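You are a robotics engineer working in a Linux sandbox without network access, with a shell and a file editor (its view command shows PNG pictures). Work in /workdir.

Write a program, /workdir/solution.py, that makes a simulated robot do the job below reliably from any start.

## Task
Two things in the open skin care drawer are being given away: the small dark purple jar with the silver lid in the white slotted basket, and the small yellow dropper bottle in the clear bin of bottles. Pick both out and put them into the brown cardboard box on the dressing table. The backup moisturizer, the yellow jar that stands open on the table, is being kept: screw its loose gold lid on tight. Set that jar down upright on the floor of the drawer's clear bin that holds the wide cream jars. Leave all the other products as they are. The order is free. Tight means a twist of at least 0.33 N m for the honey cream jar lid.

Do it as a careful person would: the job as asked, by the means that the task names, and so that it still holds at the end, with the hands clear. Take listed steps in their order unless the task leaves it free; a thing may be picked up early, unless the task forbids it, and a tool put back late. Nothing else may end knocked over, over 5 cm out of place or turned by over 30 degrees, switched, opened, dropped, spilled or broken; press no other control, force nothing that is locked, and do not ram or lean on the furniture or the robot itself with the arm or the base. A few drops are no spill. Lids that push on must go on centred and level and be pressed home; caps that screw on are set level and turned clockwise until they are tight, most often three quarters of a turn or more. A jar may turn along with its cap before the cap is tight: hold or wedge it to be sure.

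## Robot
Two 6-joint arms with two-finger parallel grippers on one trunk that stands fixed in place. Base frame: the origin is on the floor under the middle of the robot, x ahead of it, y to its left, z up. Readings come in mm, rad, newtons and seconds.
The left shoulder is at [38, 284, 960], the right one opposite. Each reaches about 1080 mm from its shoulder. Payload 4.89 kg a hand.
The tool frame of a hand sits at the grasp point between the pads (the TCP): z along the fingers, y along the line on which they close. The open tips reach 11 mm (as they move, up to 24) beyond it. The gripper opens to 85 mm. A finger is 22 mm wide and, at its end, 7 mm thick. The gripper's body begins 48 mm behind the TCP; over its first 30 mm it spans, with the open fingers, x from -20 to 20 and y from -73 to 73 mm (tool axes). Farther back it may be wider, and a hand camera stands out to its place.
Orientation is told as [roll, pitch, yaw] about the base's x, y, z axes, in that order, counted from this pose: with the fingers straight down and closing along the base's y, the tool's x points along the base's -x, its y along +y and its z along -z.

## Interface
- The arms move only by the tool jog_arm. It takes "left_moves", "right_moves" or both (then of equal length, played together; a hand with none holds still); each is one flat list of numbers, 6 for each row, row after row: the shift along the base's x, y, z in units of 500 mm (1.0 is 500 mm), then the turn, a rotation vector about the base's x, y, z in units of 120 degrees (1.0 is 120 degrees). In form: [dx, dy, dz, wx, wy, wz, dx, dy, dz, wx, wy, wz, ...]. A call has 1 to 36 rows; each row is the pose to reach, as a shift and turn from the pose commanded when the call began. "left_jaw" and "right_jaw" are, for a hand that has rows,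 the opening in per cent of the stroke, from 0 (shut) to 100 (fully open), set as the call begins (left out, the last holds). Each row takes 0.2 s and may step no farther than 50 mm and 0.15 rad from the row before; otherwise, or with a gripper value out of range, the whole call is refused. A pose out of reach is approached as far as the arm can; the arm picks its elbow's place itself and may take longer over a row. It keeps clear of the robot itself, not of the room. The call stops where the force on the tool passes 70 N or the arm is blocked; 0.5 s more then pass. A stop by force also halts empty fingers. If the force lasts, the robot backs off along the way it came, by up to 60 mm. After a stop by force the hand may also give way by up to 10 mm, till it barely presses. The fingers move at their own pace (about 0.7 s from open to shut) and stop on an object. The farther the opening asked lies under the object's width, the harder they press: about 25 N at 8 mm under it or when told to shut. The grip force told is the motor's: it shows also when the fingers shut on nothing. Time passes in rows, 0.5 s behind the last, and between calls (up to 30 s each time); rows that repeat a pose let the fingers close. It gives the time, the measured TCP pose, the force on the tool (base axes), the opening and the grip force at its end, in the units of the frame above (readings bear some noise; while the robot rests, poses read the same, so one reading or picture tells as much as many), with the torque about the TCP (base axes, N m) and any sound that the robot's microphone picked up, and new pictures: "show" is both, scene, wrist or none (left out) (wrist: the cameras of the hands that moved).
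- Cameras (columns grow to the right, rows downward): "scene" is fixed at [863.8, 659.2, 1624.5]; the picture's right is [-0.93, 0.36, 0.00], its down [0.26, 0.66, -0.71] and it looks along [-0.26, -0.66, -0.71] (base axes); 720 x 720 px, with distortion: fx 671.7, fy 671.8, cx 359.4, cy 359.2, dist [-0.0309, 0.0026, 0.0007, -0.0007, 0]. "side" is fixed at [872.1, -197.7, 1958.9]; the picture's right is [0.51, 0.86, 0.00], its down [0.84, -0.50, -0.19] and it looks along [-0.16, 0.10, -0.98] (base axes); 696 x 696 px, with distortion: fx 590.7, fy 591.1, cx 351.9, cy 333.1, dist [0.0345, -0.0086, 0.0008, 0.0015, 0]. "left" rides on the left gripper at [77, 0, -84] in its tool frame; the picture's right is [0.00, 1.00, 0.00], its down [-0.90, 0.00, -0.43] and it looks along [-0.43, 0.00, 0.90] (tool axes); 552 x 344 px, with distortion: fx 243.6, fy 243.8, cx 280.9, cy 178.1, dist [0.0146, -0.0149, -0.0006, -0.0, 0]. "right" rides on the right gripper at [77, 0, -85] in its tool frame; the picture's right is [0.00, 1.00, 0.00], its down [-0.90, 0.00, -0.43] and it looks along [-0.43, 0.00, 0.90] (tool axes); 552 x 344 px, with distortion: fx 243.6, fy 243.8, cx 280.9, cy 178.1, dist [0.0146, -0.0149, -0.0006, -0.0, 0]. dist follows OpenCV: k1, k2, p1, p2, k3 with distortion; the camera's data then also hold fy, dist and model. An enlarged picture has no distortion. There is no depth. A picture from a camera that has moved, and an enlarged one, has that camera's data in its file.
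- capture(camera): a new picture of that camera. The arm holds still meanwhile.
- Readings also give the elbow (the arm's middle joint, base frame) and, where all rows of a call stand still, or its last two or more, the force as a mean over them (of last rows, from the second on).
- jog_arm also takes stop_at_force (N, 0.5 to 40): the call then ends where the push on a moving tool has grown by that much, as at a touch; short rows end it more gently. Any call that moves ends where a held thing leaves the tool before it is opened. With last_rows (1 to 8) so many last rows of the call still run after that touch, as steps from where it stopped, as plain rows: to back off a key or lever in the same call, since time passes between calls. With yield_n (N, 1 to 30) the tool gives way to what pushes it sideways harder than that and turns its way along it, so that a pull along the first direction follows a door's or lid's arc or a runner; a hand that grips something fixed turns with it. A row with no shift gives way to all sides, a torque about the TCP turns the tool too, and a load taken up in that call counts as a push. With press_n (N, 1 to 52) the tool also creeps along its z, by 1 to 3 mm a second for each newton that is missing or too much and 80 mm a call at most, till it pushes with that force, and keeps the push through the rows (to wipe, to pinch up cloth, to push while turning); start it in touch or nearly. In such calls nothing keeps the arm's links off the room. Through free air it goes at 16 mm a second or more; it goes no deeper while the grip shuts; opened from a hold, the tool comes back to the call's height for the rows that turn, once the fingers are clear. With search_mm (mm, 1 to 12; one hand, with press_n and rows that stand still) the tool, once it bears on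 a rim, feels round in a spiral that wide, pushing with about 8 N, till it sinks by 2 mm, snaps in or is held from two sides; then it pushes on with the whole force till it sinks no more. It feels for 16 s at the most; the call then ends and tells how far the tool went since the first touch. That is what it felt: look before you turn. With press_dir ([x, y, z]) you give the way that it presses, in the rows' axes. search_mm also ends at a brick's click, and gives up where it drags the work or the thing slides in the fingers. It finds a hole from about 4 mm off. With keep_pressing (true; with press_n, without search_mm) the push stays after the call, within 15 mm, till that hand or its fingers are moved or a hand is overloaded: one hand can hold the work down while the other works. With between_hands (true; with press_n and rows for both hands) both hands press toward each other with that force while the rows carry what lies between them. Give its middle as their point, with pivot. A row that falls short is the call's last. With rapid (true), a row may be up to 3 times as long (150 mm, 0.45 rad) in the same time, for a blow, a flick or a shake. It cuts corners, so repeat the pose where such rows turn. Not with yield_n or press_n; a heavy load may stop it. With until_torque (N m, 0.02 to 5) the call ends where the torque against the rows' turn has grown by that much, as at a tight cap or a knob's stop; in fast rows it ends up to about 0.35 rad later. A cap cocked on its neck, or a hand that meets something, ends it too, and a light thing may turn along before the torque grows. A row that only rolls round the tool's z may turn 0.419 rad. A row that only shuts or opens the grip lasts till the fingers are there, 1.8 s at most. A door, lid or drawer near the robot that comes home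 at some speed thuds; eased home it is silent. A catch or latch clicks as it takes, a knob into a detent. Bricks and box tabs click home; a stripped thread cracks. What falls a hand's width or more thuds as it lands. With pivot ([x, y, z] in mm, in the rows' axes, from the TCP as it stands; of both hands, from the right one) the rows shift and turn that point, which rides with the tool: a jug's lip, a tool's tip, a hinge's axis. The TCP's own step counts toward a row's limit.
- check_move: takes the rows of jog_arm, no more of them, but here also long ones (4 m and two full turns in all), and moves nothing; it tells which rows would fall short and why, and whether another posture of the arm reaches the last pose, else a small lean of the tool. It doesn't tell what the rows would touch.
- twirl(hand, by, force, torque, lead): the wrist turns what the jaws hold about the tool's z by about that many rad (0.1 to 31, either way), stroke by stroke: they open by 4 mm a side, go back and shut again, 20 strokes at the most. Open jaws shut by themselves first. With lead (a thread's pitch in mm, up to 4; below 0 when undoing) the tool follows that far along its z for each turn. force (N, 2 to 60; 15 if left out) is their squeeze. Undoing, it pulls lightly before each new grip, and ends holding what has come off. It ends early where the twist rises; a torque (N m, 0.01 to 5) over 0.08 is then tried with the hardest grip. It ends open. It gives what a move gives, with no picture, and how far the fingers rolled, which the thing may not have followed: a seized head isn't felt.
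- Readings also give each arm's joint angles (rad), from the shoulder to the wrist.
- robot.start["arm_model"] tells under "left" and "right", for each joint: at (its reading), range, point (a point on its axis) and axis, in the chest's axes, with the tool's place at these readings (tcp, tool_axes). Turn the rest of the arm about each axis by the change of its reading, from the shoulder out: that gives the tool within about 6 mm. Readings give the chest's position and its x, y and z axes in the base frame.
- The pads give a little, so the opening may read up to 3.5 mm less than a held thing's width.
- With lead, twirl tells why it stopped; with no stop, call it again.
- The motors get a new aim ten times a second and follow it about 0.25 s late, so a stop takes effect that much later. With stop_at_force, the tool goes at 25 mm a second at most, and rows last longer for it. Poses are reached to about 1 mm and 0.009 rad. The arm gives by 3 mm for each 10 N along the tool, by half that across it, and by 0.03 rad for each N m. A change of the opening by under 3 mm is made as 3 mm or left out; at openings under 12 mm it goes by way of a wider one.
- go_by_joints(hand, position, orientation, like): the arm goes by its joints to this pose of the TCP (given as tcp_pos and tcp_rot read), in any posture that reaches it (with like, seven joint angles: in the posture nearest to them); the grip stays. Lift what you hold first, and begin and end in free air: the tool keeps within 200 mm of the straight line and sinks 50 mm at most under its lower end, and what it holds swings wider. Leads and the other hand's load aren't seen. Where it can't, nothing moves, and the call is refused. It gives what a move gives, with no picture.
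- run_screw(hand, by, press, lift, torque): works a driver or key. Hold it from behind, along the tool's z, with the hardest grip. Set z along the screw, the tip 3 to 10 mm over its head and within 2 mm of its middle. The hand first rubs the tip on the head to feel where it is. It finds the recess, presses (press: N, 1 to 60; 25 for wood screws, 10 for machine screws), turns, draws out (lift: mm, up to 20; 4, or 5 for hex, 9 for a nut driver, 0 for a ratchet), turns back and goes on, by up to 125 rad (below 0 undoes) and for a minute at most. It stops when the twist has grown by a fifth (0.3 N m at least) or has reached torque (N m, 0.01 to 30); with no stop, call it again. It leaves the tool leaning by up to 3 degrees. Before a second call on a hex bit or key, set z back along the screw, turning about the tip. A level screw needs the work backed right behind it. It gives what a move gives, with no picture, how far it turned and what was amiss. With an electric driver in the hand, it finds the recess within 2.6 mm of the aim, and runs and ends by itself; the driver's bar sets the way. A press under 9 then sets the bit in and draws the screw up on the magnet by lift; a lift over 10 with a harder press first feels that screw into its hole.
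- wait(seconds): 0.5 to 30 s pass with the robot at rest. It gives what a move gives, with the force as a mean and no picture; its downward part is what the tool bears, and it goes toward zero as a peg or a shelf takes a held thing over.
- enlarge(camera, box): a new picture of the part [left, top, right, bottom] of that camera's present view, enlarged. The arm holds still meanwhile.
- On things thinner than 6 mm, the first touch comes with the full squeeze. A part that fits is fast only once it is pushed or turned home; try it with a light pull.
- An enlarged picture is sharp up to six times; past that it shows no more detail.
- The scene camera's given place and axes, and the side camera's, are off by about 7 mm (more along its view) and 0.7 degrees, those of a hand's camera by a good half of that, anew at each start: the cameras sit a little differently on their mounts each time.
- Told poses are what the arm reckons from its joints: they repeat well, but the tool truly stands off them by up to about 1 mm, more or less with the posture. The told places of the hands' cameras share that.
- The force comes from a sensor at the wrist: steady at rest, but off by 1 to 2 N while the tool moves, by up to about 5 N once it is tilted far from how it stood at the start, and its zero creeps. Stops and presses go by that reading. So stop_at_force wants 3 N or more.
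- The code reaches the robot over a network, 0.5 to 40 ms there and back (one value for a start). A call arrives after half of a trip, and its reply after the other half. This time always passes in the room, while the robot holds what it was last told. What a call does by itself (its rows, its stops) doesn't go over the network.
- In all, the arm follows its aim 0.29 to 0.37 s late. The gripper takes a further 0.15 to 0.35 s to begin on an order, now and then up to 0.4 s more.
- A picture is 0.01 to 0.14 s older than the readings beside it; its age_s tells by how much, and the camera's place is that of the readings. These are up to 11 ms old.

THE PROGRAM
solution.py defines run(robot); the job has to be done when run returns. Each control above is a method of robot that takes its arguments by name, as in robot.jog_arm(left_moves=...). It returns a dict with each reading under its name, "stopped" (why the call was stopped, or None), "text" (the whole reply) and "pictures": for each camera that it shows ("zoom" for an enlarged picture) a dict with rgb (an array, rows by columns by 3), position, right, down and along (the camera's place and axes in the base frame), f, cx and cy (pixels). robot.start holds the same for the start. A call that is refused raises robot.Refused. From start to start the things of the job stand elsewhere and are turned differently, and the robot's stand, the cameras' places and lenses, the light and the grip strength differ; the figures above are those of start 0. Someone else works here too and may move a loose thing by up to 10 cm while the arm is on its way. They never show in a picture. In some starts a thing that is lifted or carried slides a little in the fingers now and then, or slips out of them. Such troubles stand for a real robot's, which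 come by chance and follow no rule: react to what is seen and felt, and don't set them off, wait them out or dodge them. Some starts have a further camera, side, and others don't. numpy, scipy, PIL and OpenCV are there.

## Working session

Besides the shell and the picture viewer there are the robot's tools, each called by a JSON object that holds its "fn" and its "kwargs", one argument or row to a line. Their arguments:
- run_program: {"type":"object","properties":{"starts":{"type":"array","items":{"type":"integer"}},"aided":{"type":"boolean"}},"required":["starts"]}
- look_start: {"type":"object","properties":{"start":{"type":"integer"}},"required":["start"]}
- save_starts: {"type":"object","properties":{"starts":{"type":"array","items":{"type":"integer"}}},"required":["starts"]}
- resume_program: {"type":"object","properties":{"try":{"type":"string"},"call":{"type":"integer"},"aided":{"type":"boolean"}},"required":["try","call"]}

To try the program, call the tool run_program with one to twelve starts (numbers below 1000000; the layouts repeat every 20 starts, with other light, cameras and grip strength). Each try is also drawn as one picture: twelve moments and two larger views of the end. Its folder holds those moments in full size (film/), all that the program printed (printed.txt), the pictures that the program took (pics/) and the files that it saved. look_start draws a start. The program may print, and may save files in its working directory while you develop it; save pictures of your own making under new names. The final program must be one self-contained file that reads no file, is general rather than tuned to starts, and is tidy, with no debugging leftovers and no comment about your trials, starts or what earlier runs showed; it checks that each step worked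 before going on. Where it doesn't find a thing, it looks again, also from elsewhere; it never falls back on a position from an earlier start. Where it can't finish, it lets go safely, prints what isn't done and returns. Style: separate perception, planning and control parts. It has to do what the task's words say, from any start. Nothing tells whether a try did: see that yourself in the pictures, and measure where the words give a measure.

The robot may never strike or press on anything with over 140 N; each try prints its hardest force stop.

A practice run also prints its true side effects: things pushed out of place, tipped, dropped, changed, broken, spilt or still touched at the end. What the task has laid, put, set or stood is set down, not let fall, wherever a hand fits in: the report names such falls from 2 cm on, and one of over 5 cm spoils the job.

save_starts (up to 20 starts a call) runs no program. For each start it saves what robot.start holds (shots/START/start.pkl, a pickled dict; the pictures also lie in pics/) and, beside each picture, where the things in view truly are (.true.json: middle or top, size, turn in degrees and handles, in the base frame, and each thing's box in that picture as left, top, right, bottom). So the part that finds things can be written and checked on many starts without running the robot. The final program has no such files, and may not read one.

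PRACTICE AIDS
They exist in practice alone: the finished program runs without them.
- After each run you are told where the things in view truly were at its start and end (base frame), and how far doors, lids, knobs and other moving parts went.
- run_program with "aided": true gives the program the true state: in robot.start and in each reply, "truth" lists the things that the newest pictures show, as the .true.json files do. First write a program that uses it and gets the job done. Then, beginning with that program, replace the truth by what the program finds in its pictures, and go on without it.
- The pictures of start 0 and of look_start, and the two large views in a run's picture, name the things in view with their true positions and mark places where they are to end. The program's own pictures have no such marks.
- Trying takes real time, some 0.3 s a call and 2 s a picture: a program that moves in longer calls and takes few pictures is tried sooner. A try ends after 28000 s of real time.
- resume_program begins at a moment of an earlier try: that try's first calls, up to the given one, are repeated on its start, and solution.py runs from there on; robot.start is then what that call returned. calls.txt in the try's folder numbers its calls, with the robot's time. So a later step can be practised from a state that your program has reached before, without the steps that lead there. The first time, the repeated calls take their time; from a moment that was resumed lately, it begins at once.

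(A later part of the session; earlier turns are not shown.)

{"fn": "run_program", "kwargs": {
  "starts": [111,112,114,116,117,118,119,100,103,104,105,109],
  "aided": true
}}

```text
start 111: the program ran to its end; ended at 427 s after 159 calls; force stops 0; side effects: none; picture: runs/029_start111/film.png
truly, at the start (base frame, mm): retinol cream jar middle [707.0, 179.0, 779.0], turned 0.0 degrees; give-away box middle [768.0, -365.0, 805.0], turned -113.0 degrees; glow oil bottle middle [767.0, 338.0, 757.0], turned -90.0 degrees; honey cream jar middle [702.0, 45.0, 780.0], turned -29.0 degrees; cream bin top [568.0, 335.0, 734.0], turned -90.0 degrees; neck cream jar lid middle [527.0, 260.0, 790.0], turned -90.0 degrees; rose lotion bottle cap middle [619.0, 246.0, 807.0], turned -90.0 degrees; vitamin serum bottle cap middle [671.0, 283.0, 802.0], turned -90.0 degrees; neck cream jar middle [527.0, 260.0, 764.0], turned -90.0 degrees; renewing serum bottle dropper middle [672.0, 248.0, 786.0], turned -90.0 degrees; cream spatula middle [600.0, 356.0, 780.0], turned -62.0 degrees; plumping cream jar lid middle [600.0, 356.0, 771.0], turned -90.0 degrees; essence bottle cap middle [715.0, 251.0, 809.0], turned -90.0 degrees; rose lotion bottle middle [619.0, 246.0, 768.0], turned -90.0 degrees; lip shine stick middle [546.0, 207.0, 750.0], turned 92.0 degrees; lip care stick middle [537.0, 191.0, 750.0], turned -96.0 degrees
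truly, at the end (base frame, mm): retinol cream jar middle [766.0, -362.0, 785.0], turned 6.0 degrees; give-away box middle [768.0, -365.0, 805.0], turned -113.0 degrees; glow oil bottle middle [728.0, -421.0, 787.0], turned -42.0 degrees; honey cream jar middle [536.0, 374.0, 753.0], turned 134.0 degrees; cream bin top [568.0, 335.0, 734.0], turned -90.0 degrees; honey cream jar lid middle [536.0, 374.0, 771.0], turned -128.0 degrees; barrier cream jar lid middle [596.0, 415.0, 776.0], turned -90.0 degrees; cream spatula middle [600.0, 357.0, 780.0], turned -62.0 degrees; neck cream jar lid middle [527.0, 260.0, 790.0], turned -90.0 degrees; plumping cream jar lid middle [600.0, 357.0, 771.0], turned -90.0 degrees; barrier cream jar middle [596.0, 415.0, 757.0], turned -90.0 degrees; rose lotion bottle cap middle [619.0, 246.0, 807.0], turned -90.0 degrees; plumping cream jar middle [600.0, 357.0, 755.0], turned -90.0 degrees; glow oil bottle dropper middle [728.0, -421.0, 805.0], turned -42.0 degrees; vitamin serum bottle cap middle [671.0, 283.0, 802.0], turned -90.0 degrees; cream bin middle [568.0, 335.0, 757.0], turned -90.0 degrees
truly, parts that move: skin care drawer slides from 0 (shut) to 445 (open) mm: 445 at the start, 445 to 445 on the way, 445 at the end
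The job is done.

start 112: the program ran to its end; ended at 424 s after 159 calls; force stops 0; side effects: none; picture: runs/029_start112/film.png
truly, at the start (base frame, mm): retinol cream jar middle [657.0, 229.0, 779.0], turned 0.0 degrees; give-away box middle [740.0, -225.0, 805.0], turned 176.0 degrees; glow oil bottle middle [717.0, 388.0, 757.0], turned -90.0 degrees; honey cream jar middle [685.0, 23.0, 780.0], turned -2.0 degrees; cream bin top [518.0, 385.0, 734.0], turned -90.0 degrees; rose lotion bottle cap middle [569.0, 296.0, 807.0], turned -90.0 degrees; neck cream jar lid middle [477.0, 310.0, 790.0], turned -90.0 degrees; vitamin serum bottle cap middle [621.0, 333.0, 802.0], turned -90.0 degrees; renewing serum bottle dropper middle [622.0, 297.0, 786.0], turned -90.0 degrees; cream spatula middle [550.0, 406.0, 780.0], turned -62.0 degrees; plumping cream jar lid middle [550.0, 406.0, 771.0], turned -90.0 degrees; day lotion bottle cap middle [681.0, 392.0, 813.0], turned -90.0 degrees; essence bottle cap middle [665.0, 301.0, 809.0], turned -90.0 degrees; barrier cream jar lid middle [546.0, 465.0, 776.0], turned -90.0 degrees; neck cream jar middle [477.0, 310.0, 764.0], turned -90.0 degrees; peptide serum bottle dropper middle [668.0, 345.0, 783.0], turned -90.0 degrees
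truly, at the end (base frame, mm): retinol cream jar middle [712.0, -223.0, 785.0], turned 19.0 degrees; give-away box middle [740.0, -225.0, 805.0], turned 176.0 degrees; glow oil bottle middle [792.0, -229.0, 787.0], turned -145.0 degrees; honey cream jar middle [487.0, 423.0, 753.0], turned -179.0 degrees; cream bin top [518.0, 385.0, 734.0], turned -90.0 degrees; rose lotion bottle cap middle [569.0, 296.0, 807.0], turned -90.0 degrees; cream spatula middle [550.0, 406.0, 780.0], turned -62.0 degrees; neck cream jar lid middle [477.0, 310.0, 790.0], turned -90.0 degrees; honey cream jar lid middle [487.0, 423.0, 771.0], turned -12.0 degrees; barrier cream jar lid middle [546.0, 465.0, 776.0], turned -90.0 degrees; plumping cream jar lid middle [550.0, 406.0, 771.0], turned -90.0 degrees; vitamin serum bottle cap middle [621.0, 333.0, 802.0], turned -90.0 degrees; day lotion bottle cap middle [681.0, 392.0, 813.0], turned -90.0 degrees; renewing serum bottle dropper middle [622.0, 297.0, 786.0], turned -90.0 degrees; barrier cream jar middle [546.0, 465.0, 757.0], turned -90.0 degrees; plumping cream jar middle [550.0, 406.0, 755.0], turned -90.0 degrees
truly, parts that move: skin care drawer slides from 0 (shut) to 445 (open) mm: 445 at the start, 445 to 445 on the way, 445 at the end
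The job is done.

start 114: the program ran to its end; ended at 429 s after 158 calls; force stops 0; side effects: none; picture: runs/029_start114/film.png
truly, at the start (base frame, mm): retinol cream jar middle [707.0, 179.0, 779.0], turned 0.0 degrees; give-away box middle [774.0, -466.0, 805.0], turned 115.0 degrees; glow oil bottle middle [767.0, 338.0, 757.0], turned -90.0 degrees; honey cream jar middle [888.0, -19.0, 780.0], turned -150.0 degrees; cream bin top [568.0, 335.0, 734.0], turned -90.0 degrees; day lotion bottle cap middle [731.0, 342.0, 813.0], turned -90.0 degrees; vitamin serum bottle cap middle [671.0, 283.0, 802.0], turned -90.0 degrees; face mist bottle cap middle [745.0, 426.0, 801.0], turned -50.0 degrees; rose lotion bottle cap middle [619.0, 246.0, 807.0], turned -90.0 degrees; peptide serum bottle dropper middle [718.0, 295.0, 783.0], turned -90.0 degrees; renewing serum bottle dropper middle [672.0, 248.0, 786.0], turned -90.0 degrees; essence bottle cap middle [715.0, 251.0, 809.0], turned -90.0 degrees; cream spatula middle [600.0, 356.0, 780.0], turned -62.0 degrees; barrier cream jar lid middle [596.0, 415.0, 776.0], turned -90.0 degrees; night serum bottle cap middle [778.0, 425.0, 800.0], turned -60.0 degrees; cleansing oil bottle cap middle [767.0, 385.0, 792.0], turned -70.0 degrees
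truly, at the end (base frame, mm): retinol cream jar middle [765.0, -443.0, 785.0], turned -1.0 degrees; give-away box middle [774.0, -466.0, 805.0], turned 115.0 degrees; glow oil bottle middle [797.0, -515.0, 787.0], turned -171.0 degrees; honey cream jar middle [535.0, 373.0, 753.0], turned 35.0 degrees; cream bin top [568.0, 335.0, 734.0], turned -90.0 degrees; honey cream jar lid middle [535.0, 373.0, 771.0], turned -117.0 degrees; barrier cream jar lid middle [596.0, 415.0, 776.0], turned -90.0 degrees; cream spatula middle [600.0, 357.0, 780.0], turned -62.0 degrees; neck cream jar lid middle [527.0, 260.0, 790.0], turned -90.0 degrees; plumping cream jar lid middle [600.0, 356.0, 771.0], turned -90.0 degrees; barrier cream jar middle [596.0, 415.0, 757.0], turned -90.0 degrees; rose lotion bottle cap middle [619.0, 246.0, 807.0], turned -90.0 degrees; plumping cream jar middle [600.0, 356.0, 755.0], turned -90.0 degrees; vitamin serum bottle cap middle [671.0, 283.0, 802.0], turned -90.0 degrees; cream bin middle [568.0, 335.0, 757.0], turned -90.0 degrees; neck cream jar middle [527.0, 260.0, 764.0], turned -90.0 degrees
truly, parts that move: skin care drawer slides from 0 (shut) to 445 (open) mm: 444.9 at the start, 444.9 to 444.9 on the way, 444.9 at the end
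The job is done.

start 116: the program ran to its end; ended at 500 s after 187 calls; force stops 0; side effects: none; picture: runs/029_start116/film.png
truly, at the start (base frame, mm): retinol cream jar middle [657.0, 179.0, 779.0], turned 0.0 degrees; give-away box middle [737.0, -495.0, 805.0], turned 102.0 degrees; glow oil bottle middle [717.0, 338.0, 757.0], turned -90.0 degrees; honey cream jar middle [753.0, 27.0, 780.0], turned 68.0 degrees; cream bin top [518.0, 335.0, 734.0], turned -90.0 degrees; rose lotion bottle cap middle [569.0, 246.0, 807.0], turned -90.0 degrees; renewing serum bottle dropper middle [622.0, 247.0, 786.0], turned -90.0 degrees; neck cream jar lid middle [477.0, 260.0, 790.0], turned -90.0 degrees; vitamin serum bottle cap middle [621.0, 283.0, 802.0], turned -90.0 degrees; essence bottle cap middle [665.0, 251.0, 809.0], turned -90.0 degrees; retinol cream jar lid middle [657.0, 179.0, 794.0], turned 0.0 degrees; lip scrub jar lid middle [592.0, 197.0, 775.0], turned 111.0 degrees; peptide serum bottle dropper middle [668.0, 295.0, 783.0], turned -90.0 degrees; rose lotion bottle middle [569.0, 246.0, 768.0], turned -90.0 degrees; day lotion bottle cap middle [681.0, 342.0, 813.0], turned -90.0 degrees; neck cream jar middle [477.0, 260.0, 764.0], turned -90.0 degrees
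truly, at the end (base frame, mm): retinol cream jar middle [735.0, -470.0, 785.0], turned -35.0 degrees; give-away box middle [737.0, -495.0, 805.0], turned 102.0 degrees; glow oil bottle middle [749.0, -546.0, 787.0], turned -175.0 degrees; honey cream jar middle [487.0, 372.0, 753.0], turned -43.0 degrees; cream bin top [518.0, 335.0, 734.0], turned -90.0 degrees; barrier cream jar lid middle [546.0, 415.0, 776.0], turned -90.0 degrees; honey cream jar lid middle [487.0, 372.0, 771.0], turned -56.0 degrees; cream spatula middle [550.0, 356.0, 780.0], turned -62.0 degrees; plumping cream jar lid middle [550.0, 356.0, 771.0], turned -90.0 degrees; neck cream jar lid middle [477.0, 260.0, 790.0], turned -90.0 degrees; rose lotion bottle cap middle [570.0, 246.0, 807.0], turned -90.0 degrees; barrier cream jar middle [546.0, 415.0, 757.0], turned -90.0 degrees; day lotion bottle cap middle [681.0, 342.0, 813.0], turned -90.0 degrees; vitamin serum bottle cap middle [621.0, 283.0, 802.0], turned -90.0 degrees; plumping cream jar middle [550.0, 356.0, 755.0], turned -90.0 degrees; face mist bottle cap middle [695.0, 426.0, 801.0], turned -50.0 degrees
truly, parts that move: skin care drawer slides from 0 (shut) to 445 (open) mm: 444.7 at the start, 444.7 to 444.7 on the way, 444.7 at the end
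@ 33 pic 15 Trouble: the open jar is no longer where it was.
@ 47 pic 20 Trouble: the open jar slipped out of the fingers.
@ 120 pic 35 Trouble: the closed jar slipped out of the fingers.
The job is done.

start 117: the program ran to its end; ended at 499 s after 174 calls; force stops 0; side effects: none; picture: runs/029_start117/film.png
truly, at the start (base frame, mm): retinol cream jar middle [657.0, 179.0, 779.0], turned 0.0 degrees; give-away box middle [755.0, -293.0, 805.0], turned -2.0 degrees; glow oil bottle middle [717.0, 338.0, 757.0], turned -90.0 degrees; honey cream jar middle [823.0, 39.0, 780.0], turned 105.0 degrees; cream bin top [518.0, 335.0, 734.0], turned -90.0 degrees; rose lotion bottle cap middle [569.0, 246.0, 807.0], turned -90.0 degrees; vitamin serum bottle cap middle [621.0, 283.0, 802.0], turned -90.0 degrees; renewing serum bottle dropper middle [622.0, 247.0, 786.0], turned -90.0 degrees; neck cream jar lid middle [477.0, 260.0, 790.0], turned -90.0 degrees; day lotion bottle cap middle [681.0, 342.0, 813.0], turned -90.0 degrees; essence bottle cap middle [665.0, 251.0, 809.0], turned -90.0 degrees; cream spatula middle [550.0, 356.0, 780.0], turned -62.0 degrees; peptide serum bottle dropper middle [668.0, 295.0, 783.0], turned -90.0 degrees; plumping cream jar lid middle [550.0, 356.0, 771.0], turned -90.0 degrees; barrier cream jar lid middle [546.0, 415.0, 776.0], turned -90.0 degrees; rose lotion bottle middle [569.0, 246.0, 768.0], turned -90.0 degrees
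truly, at the end (base frame, mm): retinol cream jar middle [734.0, -292.0, 785.0], turned -4.0 degrees; give-away box middle [755.0, -293.0, 805.0], turned -2.0 degrees; glow oil bottle middle [812.0, -297.0, 787.0], turned -114.0 degrees; honey cream jar middle [485.0, 371.0, 753.0], turned -100.0 degrees; cream bin top [518.0, 335.0, 734.0], turned -90.0 degrees; barrier cream jar lid middle [546.0, 415.0, 776.0], turned -90.0 degrees; honey cream jar lid middle [485.0, 371.0, 771.0], turned -26.0 degrees; cream spatula middle [550.0, 356.0, 780.0], turned -62.0 degrees; plumping cream jar lid middle [550.0, 356.0, 771.0], turned -90.0 degrees; neck cream jar lid middle [477.0, 260.0, 790.0], turned -90.0 degrees; rose lotion bottle cap middle [569.0, 246.0, 807.0], turned -90.0 degrees; barrier cream jar middle [546.0, 415.0, 757.0], turned -90.0 degrees; day lotion bottle cap middle [681.0, 342.0, 813.0], turned -90.0 degrees; vitamin serum bottle cap middle [621.0, 283.0, 802.0], turned -90.0 degrees; plumping cream jar middle [550.0, 356.0, 755.0], turned -90.0 degrees; face mist bottle cap middle [695.0, 426.0, 801.0], turned -50.0 degrees
truly, parts that move: skin care drawer slides from 0 (shut) to 445 (open) mm: 444.8 at the start, 444.8 to 444.8 on the way, 444.8 at the end
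@ 60 pic 20 Trouble: the lid has not caught its thread.
The job is done.

start 118: the program ran to its end; ended at 418 s after 148 calls; force stops 0; side effects: none; picture: runs/029_start118/film.png
truly, at the start (base frame, mm): retinol cream jar middle [707.0, 129.0, 779.0], turned 0.0 degrees; give-away box middle [778.0, -446.0, 805.0], turned -40.0 degrees; glow oil bottle middle [767.0, 288.0, 757.0], turned -90.0 degrees; honey cream jar middle [712.0, 8.0, 780.0], turned -87.0 degrees; cream bin top [568.0, 285.0, 734.0], turned -90.0 degrees; rose lotion bottle cap middle [619.0, 196.0, 807.0], turned -90.0 degrees; neck cream jar lid middle [527.0, 210.0, 790.0], turned -90.0 degrees; renewing serum bottle dropper middle [672.0, 197.0, 786.0], turned -90.0 degrees; vitamin serum bottle cap middle [671.0, 233.0, 802.0], turned -90.0 degrees; honey cream jar lid middle [830.0, -180.0, 766.0], turned -90.0 degrees; essence bottle cap middle [715.0, 201.0, 809.0], turned -90.0 degrees; neck cream jar middle [527.0, 210.0, 764.0], turned -90.0 degrees; lip scrub jar lid middle [642.0, 147.0, 775.0], turned 111.0 degrees; rose lotion bottle middle [619.0, 196.0, 768.0], turned -90.0 degrees; cream spatula middle [600.0, 306.0, 780.0], turned -62.0 degrees; retinol cream jar lid middle [707.0, 129.0, 794.0], turned 0.0 degrees
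truly, at the end (base frame, mm): retinol cream jar middle [757.0, -428.0, 785.0], turned 0.0 degrees; give-away box middle [778.0, -446.0, 805.0], turned -40.0 degrees; glow oil bottle middle [814.0, -482.0, 787.0], turned -147.0 degrees; honey cream jar middle [536.0, 322.0, 753.0], turned 89.0 degrees; cream bin top [568.0, 285.0, 734.0], turned -90.0 degrees; barrier cream jar lid middle [596.0, 365.0, 776.0], turned -90.0 degrees; honey cream jar lid middle [536.0, 322.0, 771.0], turned -108.0 degrees; cream spatula middle [600.0, 306.0, 780.0], turned -62.0 degrees; plumping cream jar lid middle [600.0, 306.0, 771.0], turned -90.0 degrees; barrier cream jar middle [596.0, 365.0, 757.0], turned -90.0 degrees; neck cream jar lid middle [527.0, 210.0, 790.0], turned -90.0 degrees; plumping cream jar middle [600.0, 306.0, 755.0], turned -90.0 degrees; cream bin middle [568.0, 285.0, 757.0], turned -90.0 degrees; rose lotion bottle cap middle [619.0, 196.0, 807.0], turned -90.0 degrees; day lotion bottle cap middle [731.0, 292.0, 813.0], turned -90.0 degrees; vitamin serum bottle cap middle [671.0, 233.0, 802.0], turned -90.0 degrees
truly, parts that move: skin care drawer slides from 0 (shut) to 445 (open) mm: 444.9 at the start, 444.9 to 444.9 on the way, 444.9 at the end
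The job is done.

start 119: the program ran to its end; ended at 498 s after 187 calls; force stops 0; side effects: none; picture: runs/029_start119/film.png
truly, at the start (base frame, mm): retinol cream jar middle [707.0, 179.0, 779.0], turned 0.0 degrees; give-away box middle [789.0, -418.0, 805.0], turned -106.0 degrees; glow oil bottle middle [767.0, 338.0, 757.0], turned -90.0 degrees; honey cream jar middle [738.0, -52.0, 780.0], turned -14.0 degrees; cream bin top [568.0, 335.0, 734.0], turned -90.0 degrees; neck cream jar lid middle [527.0, 260.0, 790.0], turned -90.0 degrees; rose lotion bottle cap middle [619.0, 246.0, 807.0], turned -90.0 degrees; neck cream jar middle [527.0, 260.0, 764.0], turned -90.0 degrees; renewing serum bottle dropper middle [672.0, 247.0, 786.0], turned -90.0 degrees; vitamin serum bottle cap middle [671.0, 283.0, 802.0], turned -90.0 degrees; cream spatula middle [600.0, 356.0, 780.0], turned -62.0 degrees; lip shine stick middle [546.0, 207.0, 750.0], turned 92.0 degrees; lip care stick middle [537.0, 191.0, 750.0], turned -96.0 degrees; rose lotion bottle middle [619.0, 246.0, 768.0], turned -90.0 degrees; lip shine stick cap middle [519.0, 206.0, 745.0], turned 92.0 degrees; plumping cream jar lid middle [600.0, 356.0, 771.0], turned -90.0 degrees
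truly, at the end (base frame, mm): retinol cream jar middle [784.0, -421.0, 785.0], turned 2.0 degrees; give-away box middle [789.0, -418.0, 805.0], turned -106.0 degrees; glow oil bottle middle [802.0, -351.0, 787.0], turned -35.0 degrees; honey cream jar middle [538.0, 373.0, 753.0], turned 155.0 degrees; cream bin top [568.0, 335.0, 734.0], turned -90.0 degrees; honey cream jar lid middle [538.0, 373.0, 771.0], turned -132.0 degrees; barrier cream jar lid middle [596.0, 415.0, 776.0], turned -90.0 degrees; cream spatula middle [600.0, 356.0, 780.0], turned -62.0 degrees; neck cream jar lid middle [527.0, 260.0, 790.0], turned -90.0 degrees; plumping cream jar lid middle [600.0, 356.0, 771.0], turned -90.0 degrees; barrier cream jar middle [596.0, 415.0, 757.0], turned -90.0 degrees; rose lotion bottle cap middle [619.0, 246.0, 807.0], turned -90.0 degrees; plumping cream jar middle [600.0, 356.0, 755.0], turned -90.0 degrees; vitamin serum bottle cap middle [671.0, 283.0, 802.0], turned -90.0 degrees; cream bin middle [568.0, 335.0, 757.0], turned -90.0 degrees; neck cream jar middle [527.0, 260.0, 764.0], turned -90.0 degrees
truly, parts that move: skin care drawer slides from 0 (shut) to 445 (open) mm: 444.9 at the start, 444.9 to 444.9 on the way, 444.9 at the end
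@ 33 pic 15 Trouble: the open jar is no longer where it was.
@ 151 pic 43 Trouble: the yellow dropper bottle slipped out of the fingers.
The job is done.

start 100: the program ran to its end; ended at 436 s after 159 calls; force stops 0; side effects: none; picture: runs/029_start100/film.png
truly, at the start (base frame, mm): retinol cream jar middle [757.0, 129.0, 779.0], turned 0.0 degrees; give-away box middle [865.0, -458.0, 805.0], turned 96.0 degrees; glow oil bottle middle [817.0, 288.0, 757.0], turned -90.0 degrees; honey cream jar middle [925.0, -64.0, 780.0], turned -29.0 degrees; cream bin top [618.0, 285.0, 734.0], turned -90.0 degrees; rose lotion bottle cap middle [669.0, 196.0, 807.0], turned -90.0 degrees; neck cream jar lid middle [577.0, 210.0, 790.0], turned -90.0 degrees; vitamin serum bottle cap middle [721.0, 233.0, 802.0], turned -90.0 degrees; cream spatula middle [650.0, 306.0, 780.0], turned -62.0 degrees; plumping cream jar lid middle [650.0, 306.0, 771.0], turned -90.0 degrees; renewing serum bottle dropper middle [722.0, 197.0, 786.0], turned -90.0 degrees; barrier cream jar lid middle [646.0, 365.0, 776.0], turned -90.0 degrees; day lotion bottle cap middle [781.0, 292.0, 813.0], turned -90.0 degrees; neck cream jar middle [577.0, 210.0, 764.0], turned -90.0 degrees; essence bottle cap middle [765.0, 201.0, 809.0], turned -90.0 degrees; peptide serum bottle dropper middle [768.0, 245.0, 783.0], turned -90.0 degrees
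truly, at the end (base frame, mm): retinol cream jar middle [863.0, -470.0, 785.0], turned -7.0 degrees; give-away box middle [865.0, -458.0, 805.0], turned 96.0 degrees; glow oil bottle middle [853.0, -394.0, 787.0], turned -10.0 degrees; honey cream jar middle [579.0, 321.0, 753.0], turned 145.0 degrees; cream bin top [618.0, 285.0, 734.0], turned -90.0 degrees; honey cream jar lid middle [579.0, 321.0, 771.0], turned -129.0 degrees; barrier cream jar lid middle [646.0, 365.0, 776.0], turned -90.0 degrees; cream spatula middle [650.0, 306.0, 780.0], turned -62.0 degrees; plumping cream jar lid middle [650.0, 306.0, 771.0], turned -90.0 degrees; neck cream jar lid middle [577.0, 210.0, 790.0], turned -90.0 degrees; barrier cream jar middle [646.0, 365.0, 757.0], turned -90.0 degrees; plumping cream jar middle [650.0, 306.0, 755.0], turned -90.0 degrees; cream bin middle [618.0, 285.0, 757.0], turned -90.0 degrees; neck cream jar middle [577.0, 210.0, 764.0], turned -90.0 degrees; rose lotion bottle cap middle [669.0, 196.0, 807.0], turned -90.0 degrees; vitamin serum bottle cap middle [721.0, 233.0, 802.0], turned -90.0 degrees
truly, parts that move: skin care drawer slides from 0 (shut) to 445 (open) mm: 445 at the start, 445 to 445 on the way, 445 at the end
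The job is done.

start 103: the program ran to its end; ended at 893 s after 354 calls; force stops 0; side effects: none; picture: runs/029_start103/film.png
truly, at the start (base frame, mm): retinol cream jar middle [657.0, 129.0, 779.0], turned 0.0 degrees; give-away box middle [739.0, -546.0, 805.0], turned -18.0 degrees; glow oil bottle middle [717.0, 288.0, 757.0], turned -90.0 degrees; honey cream jar middle [871.0, -181.0, 780.0], turned -176.0 degrees; cream bin top [518.0, 285.0, 734.0], turned -90.0 degrees; rose lotion bottle cap middle [569.0, 196.0, 807.0], turned -90.0 degrees; renewing serum bottle dropper middle [622.0, 197.0, 786.0], turned -90.0 degrees; essence bottle cap middle [665.0, 201.0, 809.0], turned -90.0 degrees; vitamin serum bottle cap middle [621.0, 233.0, 802.0], turned -90.0 degrees; retinol cream jar lid middle [657.0, 129.0, 794.0], turned 0.0 degrees; day lotion bottle cap middle [681.0, 292.0, 813.0], turned -90.0 degrees; peptide serum bottle dropper middle [668.0, 245.0, 783.0], turned -90.0 degrees; lip scrub jar lid middle [592.0, 147.0, 775.0], turned 111.0 degrees; black serum bottle dropper middle [718.0, 199.0, 781.0], turned -89.0 degrees; neck cream jar lid middle [477.0, 210.0, 790.0], turned -90.0 degrees; rose lotion bottle middle [569.0, 196.0, 768.0], turned -90.0 degrees
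truly, at the end (base frame, mm): retinol cream jar middle [738.0, -545.0, 785.0], turned 31.0 degrees; give-away box middle [739.0, -546.0, 805.0], turned -18.0 degrees; glow oil bottle middle [725.0, -63.0, 783.0], turned -91.0 degrees; honey cream jar middle [783.0, -181.0, 780.0], turned 89.0 degrees; cream bin top [518.0, 285.0, 734.0], turned -90.0 degrees; barrier cream jar lid middle [546.0, 365.0, 776.0], turned -90.0 degrees; cream spatula middle [550.0, 306.0, 780.0], turned -62.0 degrees; plumping cream jar lid middle [550.0, 306.0, 771.0], turned -90.0 degrees; barrier cream jar middle [546.0, 365.0, 757.0], turned -90.0 degrees; face mist bottle cap middle [695.0, 376.0, 801.0], turned -50.0 degrees; day lotion bottle cap middle [681.0, 292.0, 813.0], turned -90.0 degrees; plumping cream jar middle [550.0, 306.0, 755.0], turned -90.0 degrees; neck cream jar lid middle [477.0, 210.0, 790.0], turned -90.0 degrees; vitamin serum bottle cap middle [621.0, 233.0, 802.0], turned -90.0 degrees; rose lotion bottle cap middle [569.0, 196.0, 807.0], turned -90.0 degrees; cream bin middle [518.0, 285.0, 757.0], turned -90.0 degrees
le: the open jar is no longer where it was.
@ 114 pic 45 Trouble: the open jar did not get to its place.
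@ 120 pic 48 Trouble: the open jar is no longer where it was.
@ 126 pic 51 Trouble: the open jar is no longer where it was.
@ 132 pic 54 Trouble: the open jar is no longer where it was.
@ 138 pic 57 Trouble: the open jar is no longer where it was.
@ 144 pic 60 Trouble: the open jar is no longer where it was.
@ 150 pic 63 Trouble: the open jar is no longer where it was.
@ 150 pic 63 Trouble: the open jar did not get to its place.
@ 156 pic 66 Trouble: the open jar is no longer where it was.
@ 162 pic 69 Trouble: the open jar is no longer where it was.
@ 168 pic 72 Trouble: the open jar is no longer where it was.
@ 174 pic 75 Trouble: the open jar is no longer where it was.
@ 180 pic 78 Trouble: the open jar is no longer where it was.
@ 186 pic 81 Trouble: the open jar is no longer where it was.
@ 186 pic 81 Trouble: the open jar did not get to its place.
@ 192 pic 84 Trouble: the open jar is no longer where it was.
@ 198 pic 87 Trouble: the open jar is no longer where it was.
@ 204 pic 90 Trouble: the open jar is no longer where it was.
@ 210 pic 93 Trouble: the open jar is no longer where it was.
@ 216 pic 96 Trouble: the open jar is no longer where it was.
@ 222 pic 99 Trouble: the open jar is no longer where it was.
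@ 222 pic 99 Trouble: the open jar did not get to its place.
@ 228 pic 102 Trouble: the open jar is no longer where it was.
@ 234 pic 105 Trouble: the open jar is no longer where it was.
@ 240 pic 108 Trouble: the open jar is no longer where it was.
@ 246 pic 111 Trouble: the open jar is no longer where it was.
@ 252 pic 114 Trouble: the open jar is no longer where it was.
@ 258 pic 117 Trouble: the open jar is no longer where it was.
@ 258 pic 117 Trouble: the open jar did not get to its place.
@ 299 pic 130 Trouble: the yellow dropper bottle is no longer where it was.
@ 309 pic 135 Trouble: the fingers find no room around the yellow dropper bottle.
@ 321 pic 141 Trouble: the yellow dropper bottle is no longer where it was.
@ 331 pic 146 Trouble: the fingers find no room around the yellow dropper bottle.
@ 343 pic 152 Trouble: the yellow dropper bottle is no longer where it was.
@ 353 pic 157 Trouble: the fingers find no room around the yellow dropper bottle.
@ 353 pic 157 Trouble: the yellow dropper bottle did not get to its place.
Not done: closing the yellow jar and storing it in the cream bin; putting the dropper bottle into the box.

start 104: the program ran to its end; ended at 442 s after 159 calls; force stops 0; side effects: none; picture: runs/029_start104/film.png
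truly, at the start (base frame, mm): retinol cream jar middle [707.0, 229.0, 779.0], turned 0.0 degrees; give-away box middle [787.0, -427.0, 805.0], turned -119.0 degrees; glow oil bottle middle [767.0, 388.0, 757.0], turned -90.0 degrees; honey cream jar middle [854.0, 68.0, 780.0], turned 100.0 degrees; cream bin top [568.0, 385.0, 734.0], turned -90.0 degrees; day lotion bottle cap middle [731.0, 392.0, 813.0], turned -90.0 degrees; vitamin serum bottle cap middle [671.0, 333.0, 802.0], turned -90.0 degrees; rose lotion bottle cap middle [619.0, 296.0, 807.0], turned -90.0 degrees; renewing serum bottle dropper middle [672.0, 297.0, 786.0], turned -90.0 degrees; essence bottle cap middle [715.0, 301.0, 809.0], turned -90.0 degrees; peptide serum bottle dropper middle [718.0, 345.0, 783.0], turned -90.0 degrees; face mist bottle cap middle [745.0, 476.0, 801.0], turned -50.0 degrees; cream spatula middle [600.0, 406.0, 780.0], turned -62.0 degrees; barrier cream jar lid middle [596.0, 465.0, 776.0], turned -90.0 degrees; plumping cream jar lid middle [600.0, 406.0, 771.0], turned -90.0 degrees; night serum bottle cap middle [778.0, 475.0, 800.0], turned -60.0 degrees
truly, at the end (base frame, mm): retinol cream jar middle [789.0, -427.0, 785.0], turned -4.0 degrees; give-away box middle [787.0, -427.0, 805.0], turned -119.0 degrees; glow oil bottle middle [808.0, -360.0, 787.0], turned -74.0 degrees; honey cream jar middle [534.0, 421.0, 753.0], turned -101.0 degrees; cream bin top [568.0, 385.0, 734.0], turned -90.0 degrees; neck cream jar lid middle [527.0, 310.0, 790.0], turned -90.0 degrees; honey cream jar lid middle [534.0, 421.0, 771.0], turned -138.0 degrees; cream spatula middle [600.0, 406.0, 780.0], turned -62.0 degrees; rose lotion bottle cap middle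 [619.0, 296.0, 807.0], turned -90.0 degrees; barrier cream jar lid middle [596.0, 465.0, 776.0], turned -90.0 degrees; plumping cream jar lid middle [600.0, 406.0, 771.0], turned -90.0 degrees; vitamin serum bottle cap middle [671.0, 333.0, 802.0], turned -90.0 degrees; neck cream jar middle [527.0, 310.0, 764.0], turned -90.0 degrees; barrier cream jar middle [596.0, 465.0, 757.0], turned -90.0 degrees; plumping cream jar middle [600.0, 406.0, 755.0], turned -90.0 degrees; cream bin middle [568.0, 385.0, 757.0], turned -90.0 degrees
truly, parts that move: skin care drawer slides from 0 (shut) to 445 (open) mm: 444.9 at the start, 444.9 to 444.9 on the way, 444.9 at the end
The job is done.

start 105: the program ran to its end; ended at 425 s after 159 calls; force stops 0; side effects: none; picture: runs/029_start105/film.png
truly, at the start (base frame, mm): retinol cream jar middle [657.0, 229.0, 779.0], turned 0.0 degrees; give-away box middle [767.0, -434.0, 805.0], turned -73.0 degrees; glow oil bottle middle [717.0, 388.0, 757.0], turned -90.0 degrees; honey cream jar middle [670.0, 71.0, 780.0], turned 45.0 degrees; cream bin top [518.0, 385.0, 734.0], turned -90.0 degrees; rose lotion bottle cap middle [569.0, 296.0, 807.0], turned -90.0 degrees; neck cream jar lid middle [477.0, 310.0, 790.0], turned -90.0 degrees; renewing serum bottle dropper middle [622.0, 298.0, 786.0], turned -90.0 degrees; vitamin serum bottle cap middle [621.0, 333.0, 802.0], turned -90.0 degrees; essence bottle cap middle [665.0, 301.0, 809.0], turned -90.0 degrees; lip scrub jar lid middle [592.0, 247.0, 775.0], turned 111.0 degrees; retinol cream jar lid middle [657.0, 229.0, 794.0], turned 0.0 degrees; neck cream jar middle [477.0, 310.0, 764.0], turned -90.0 degrees; rose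 lotion bottle middle [569.0, 296.0, 768.0], turned -90.0 degrees; long lip serum pen middle [509.0, 216.0, 753.0], turned -93.0 degrees; lip shine stick middle [496.0, 257.0, 750.0], turned 92.0 degrees
truly, at the end (base frame, mm): retinol cream jar middle [760.0, -411.0, 785.0], turned -4.0 degrees; give-away box middle [767.0, -434.0, 805.0], turned -73.0 degrees; glow oil bottle middle [782.0, -483.0, 787.0], turned 152.0 degrees; honey cream jar middle [487.0, 423.0, 753.0], turned -157.0 degrees; cream bin top [518.0, 385.0, 734.0], turned -90.0 degrees; rose lotion bottle cap middle [569.0, 296.0, 807.0], turned -90.0 degrees; cream spatula middle [550.0, 407.0, 780.0], turned -62.0 degrees; neck cream jar lid middle [477.0, 310.0, 790.0], turned -90.0 degrees; honey cream jar lid middle [487.0, 423.0, 771.0], turned -133.0 degrees; barrier cream jar lid middle [546.0, 465.0, 776.0], turned -90.0 degrees; plumping cream jar lid middle [550.0, 407.0, 771.0], turned -90.0 degrees; vitamin serum bottle cap middle [621.0, 333.0, 802.0], turned -90.0 degrees; day lotion bottle cap middle [681.0, 392.0, 813.0], turned -90.0 degrees; renewing serum bottle dropper middle [622.0, 298.0, 786.0], turned -90.0 degrees; barrier cream jar middle [546.0, 465.0, 757.0], turned -90.0 degrees; plumping cream jar middle [550.0, 407.0, 755.0], turned -90.0 degrees
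truly, parts that move: skin care drawer slides from 0 (shut) to 445 (open) mm: 445 at the start, 445 to 445 on the way, 445 at the end
The job is done.

start 109: the program ran to its end; ended at 452 s after 159 calls; force stops 0; side effects: none; picture: runs/029_start109/film.png
truly, at the start (base frame, mm): retinol cream jar middle [757.0, 179.0, 779.0], turned 0.0 degrees; give-away box middle [836.0, -410.0, 805.0], turned -39.0 degrees; glow oil bottle middle [817.0, 338.0, 757.0], turned -90.0 degrees; honey cream jar middle [851.0, 56.0, 780.0], turned 147.0 degrees; cream bin top [618.0, 335.0, 734.0], turned -90.0 degrees; neck cream jar lid middle [577.0, 260.0, 790.0], turned -90.0 degrees; rose lotion bottle cap middle [669.0, 246.0, 807.0], turned -90.0 degrees; neck cream jar middle [577.0, 260.0, 764.0], turned -90.0 degrees; renewing serum bottle dropper middle [722.0, 248.0, 786.0], turned -90.0 degrees; vitamin serum bottle cap middle [721.0, 283.0, 802.0], turned -90.0 degrees; cream spatula middle [650.0, 356.0, 780.0], turned -62.0 degrees; rose lotion bottle middle [669.0, 246.0, 768.0], turned -90.0 degrees; plumping cream jar lid middle [650.0, 356.0, 771.0], turned -90.0 degrees; lip shine stick middle [596.0, 207.0, 750.0], turned 92.0 degrees; lip care stick middle [587.0, 191.0, 750.0], turned -96.0 degrees; lip scrub jar lid middle [692.0, 197.0, 775.0], turned 111.0 degrees
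truly, at the end (base frame, mm): retinol cream jar middle [817.0, -395.0, 785.0], turned 4.0 degrees; give-away box middle [836.0, -410.0, 805.0], turned -39.0 degrees; glow oil bottle middle [877.0, -443.0, 787.0], turned -144.0 degrees; honey cream jar middle [584.0, 376.0, 753.0], turned -55.0 degrees; cream bin top [618.0, 335.0, 734.0], turned -90.0 degrees; honey cream jar lid middle [584.0, 376.0, 771.0], turned -136.0 degrees; neck cream jar lid middle [577.0, 260.0, 790.0], turned -90.0 degrees; barrier cream jar lid middle [646.0, 415.0, 776.0], turned -90.0 degrees; cream spatula middle [650.0, 357.0, 780.0], turned -62.0 degrees; plumping cream jar lid middle [650.0, 357.0, 771.0], turned -90.0 degrees; barrier cream jar middle [646.0, 415.0, 757.0], turned -90.0 degrees; rose lotion bottle cap middle [669.0, 246.0, 807.0], turned -90.0 degrees; neck cream jar middle [577.0, 260.0, 764.0], turned -90.0 degrees; plumping cream jar middle [650.0, 357.0, 755.0], turned -90.0 degrees; cream bin middle [618.0, 335.0, 757.0], turned -90.0 degrees; vitamin serum bottle cap middle [721.0, 283.0, 802.0], turned -90.0 degrees
truly, parts that move: skin care drawer slides from 0 (shut) to 445 (open) mm: 445 at the start, 444.9 to 445 on the way, 444.9 at the end
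The job is done.
```

```bash
cd /workdir && grep -E "^    (find_standing|find_fallen|still|plan_grasp)|TROUBLE|eyes" runs/029_start103/log.txt | cut -c1-200 | awk 'NR<=22 || NR>=158' | grep -v " None$" | cut -c1-230; grep -h "eyes" runs/029_start103/log.txt | cut -c1-600; grep -h still_there runs/02[79]*/log.txt | awk '{print $3,$4,$(NF-2),$NF}' | sort | uniq -c | awk '{a[$2" "$3" "$4]=a[$2" "$3" "$4]" "$5"x"$1} END{for(k in a) print k, a[k]}'
```

```text
    find_standing 0.3s open jar pics [0, 1, 2, 3, 4] [ 870.3 -182.5] foot 760.0 across None err [-0.7 -1.5] dz 0 tilt 0
    find_standing 0.6s gold lid pics [0, 1, 2, 3, 4] [ 778.8 -182.5] foot 760.0 across None err [-1.2 -2.5] dz 0 tilt 0
    find_standing 0.6s purple jar pics [5, 6, 7, 8, 9, 10, 11] [656.8  127.35] foot 759 across None err [-0.2  -1.65] dz 1 tilt 0
    find_standing 0.3s yellow dropper bottle pics [5, 6, 7, 8, 9, 10, 11] [716.3  285.85] foot 733.0 across None err [-0.7  -2.15] dz 0 tilt 0
    find_standing 0.3s open jar pics [12, 13] [ 870.8 -182. ] foot 760.0 across None err [-0.2 -1. ] dz 0 tilt 0
    plan_grasp 0.0s [ 870.8  -182.    792.33] yaw -0.02 lean 0.0 opening 85.0
    still_there 0.0s open jar True score 0.62
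    find_standing 0.4s open jar pics [15, 16] [675.2 -48.7] foot 760.0 across None err [-0.8 -0.7] dz 0 tilt 0
    find_standing 0.4s gold lid pics [17, 18] [ 779.8 -181. ] foot 760.0 across None err [-0.2 -1. ] dz 0 tilt 0
    plan_grasp 0.0s [ 779.8  -181.    780.33] yaw 0.14 lean 0.0 opening 85.0
    still_there 0.0s gold lid True score 0.45
TROUBLE the lid has not caught its thread
    find_standing 1.1s open jar pics [22, 23, 24, 25, 26] [ 783.8 -187.5] foot 760.0 across None err [ 0.8 -6.5] dz 0 tilt 0
    find_standing 0.4s open jar pics [27, 28] [ 785.8 -188. ] foot 760.0 across None err [ 2.8 -7. ] dz 0 tilt 0
    plan_grasp 0.0s [ 785.8  -188.    792.33] yaw -1.07 lean 0.0 opening 85.0
    still_there 0.0s open jar False score 0.15
TROUBLE the open jar is no longer where it was
    find_standing 0.3s open jar pics [30, 31] [ 785.3 -188. ] foot 760.0 across None err [ 2.3 -7. ] dz 0 tilt 0
    plan_grasp 0.0s [ 785.3  -188.    792.33] yaw -1.22 lean 0.0 opening 85.0
    still_there 0.0s open jar False score 0.13
TROUBLE the open jar is no longer where it was
    plan_grasp 0.0s [ 782.42 -183.93  829.93] yaw 0.14 lean 0.0 opening 49.0
    still_there 0.0s yellow dropper bottle False score 0.02
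TROUBLE the yellow dropper bottle is no longer where it was
    find_fallen 0.0s yellow dropper bottle pics [144, 145] [ 794.88 -179.14] foot 760.0 across -2.9360455419921196 err [  69.88 -116.14] dz 0 tilt 0
TROUBLE the fingers find no room around the yellow dropper bottle
    find_standing 0.2s yellow dropper bottle pics [149, 150] [ 780.38 -186.64] foot 760.0 across None err [  55.38 -123.64] dz 0 tilt 0
    plan_grasp 0.0s [ 780.38 -186.64  829.93] yaw 0.13 lean 0.0 opening 49.0
    still_there 0.0s yellow dropper bottle False score 0.04
TROUBLE the yellow dropper bottle is no longer where it was
    find_fallen 0.0s yellow dropper bottle pics [155, 156] [ 795.39 -179.7 ] foot 760.0 across -3.0647366307950383 err [  70.39 -116.7 ] dz 0 tilt 0
TROUBLE the fingers find no room around the yellow dropper bottle
TROUBLE the yellow dropper bottle did not get to its place
eyes {'left': {'shift': array([-1.46, -3.21,  0.05]), 'turn': array([-0.  ,  0.  ,  0.01]), 'cast': array([ 0.02,  0.  , -0.03], dtype=float32)}, 'right': {'shift': array([-4.97, -2.3 ,  3.05]), 'turn
eyes {'left': {'shift': array([-1.46, -3.21,  0.05]), 'turn': array([-0.  ,  0.  ,  0.01]), 'cast': array([ 0.02,  0.  , -0.03], dtype=float32)}, 'right': {'shift': array([-4.97, -2.3 ,  3.05]), 'turn': array([-0.  , -0.  ,  0.01]), 'cast': array([-0.01,  0.  , -0.02], dtype=float32)}}
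yellow dropper False  0.02x1 0.04x1 0.05x1
open jar True  0.53x2 0.57x2 0.58x4 0.59x1 0.60x6 0.61x4 0.62x3 0.64x1
open jar False  0.01x1 0.03x1 0.10x1 0.11x3 0.12x6 0.13x9 0.14x11 0.15x2
closed jar True  0.27x1 0.36x1 0.41x2 0.42x2 0.43x1 0.44x5 0.45x6 0.46x2 0.47x3 0.48x3 0.49x2
yellow dropper True  0.36x1 0.37x1 0.38x2 0.39x2 0.42x5 0.43x3 0.44x5 0.45x1 0.48x1
gold lid True  0.35x1 0.36x1 0.40x1 0.41x1 0.42x1 0.44x1 0.45x1 0.46x2 0.47x4 0.48x4 0.49x3 0.50x1 0.52x1 0.53x1
purple jar True  0.42x3 0.48x1 0.49x4 0.50x1 0.51x1 0.54x1 0.56x1 0.60x1 0.62x2
```

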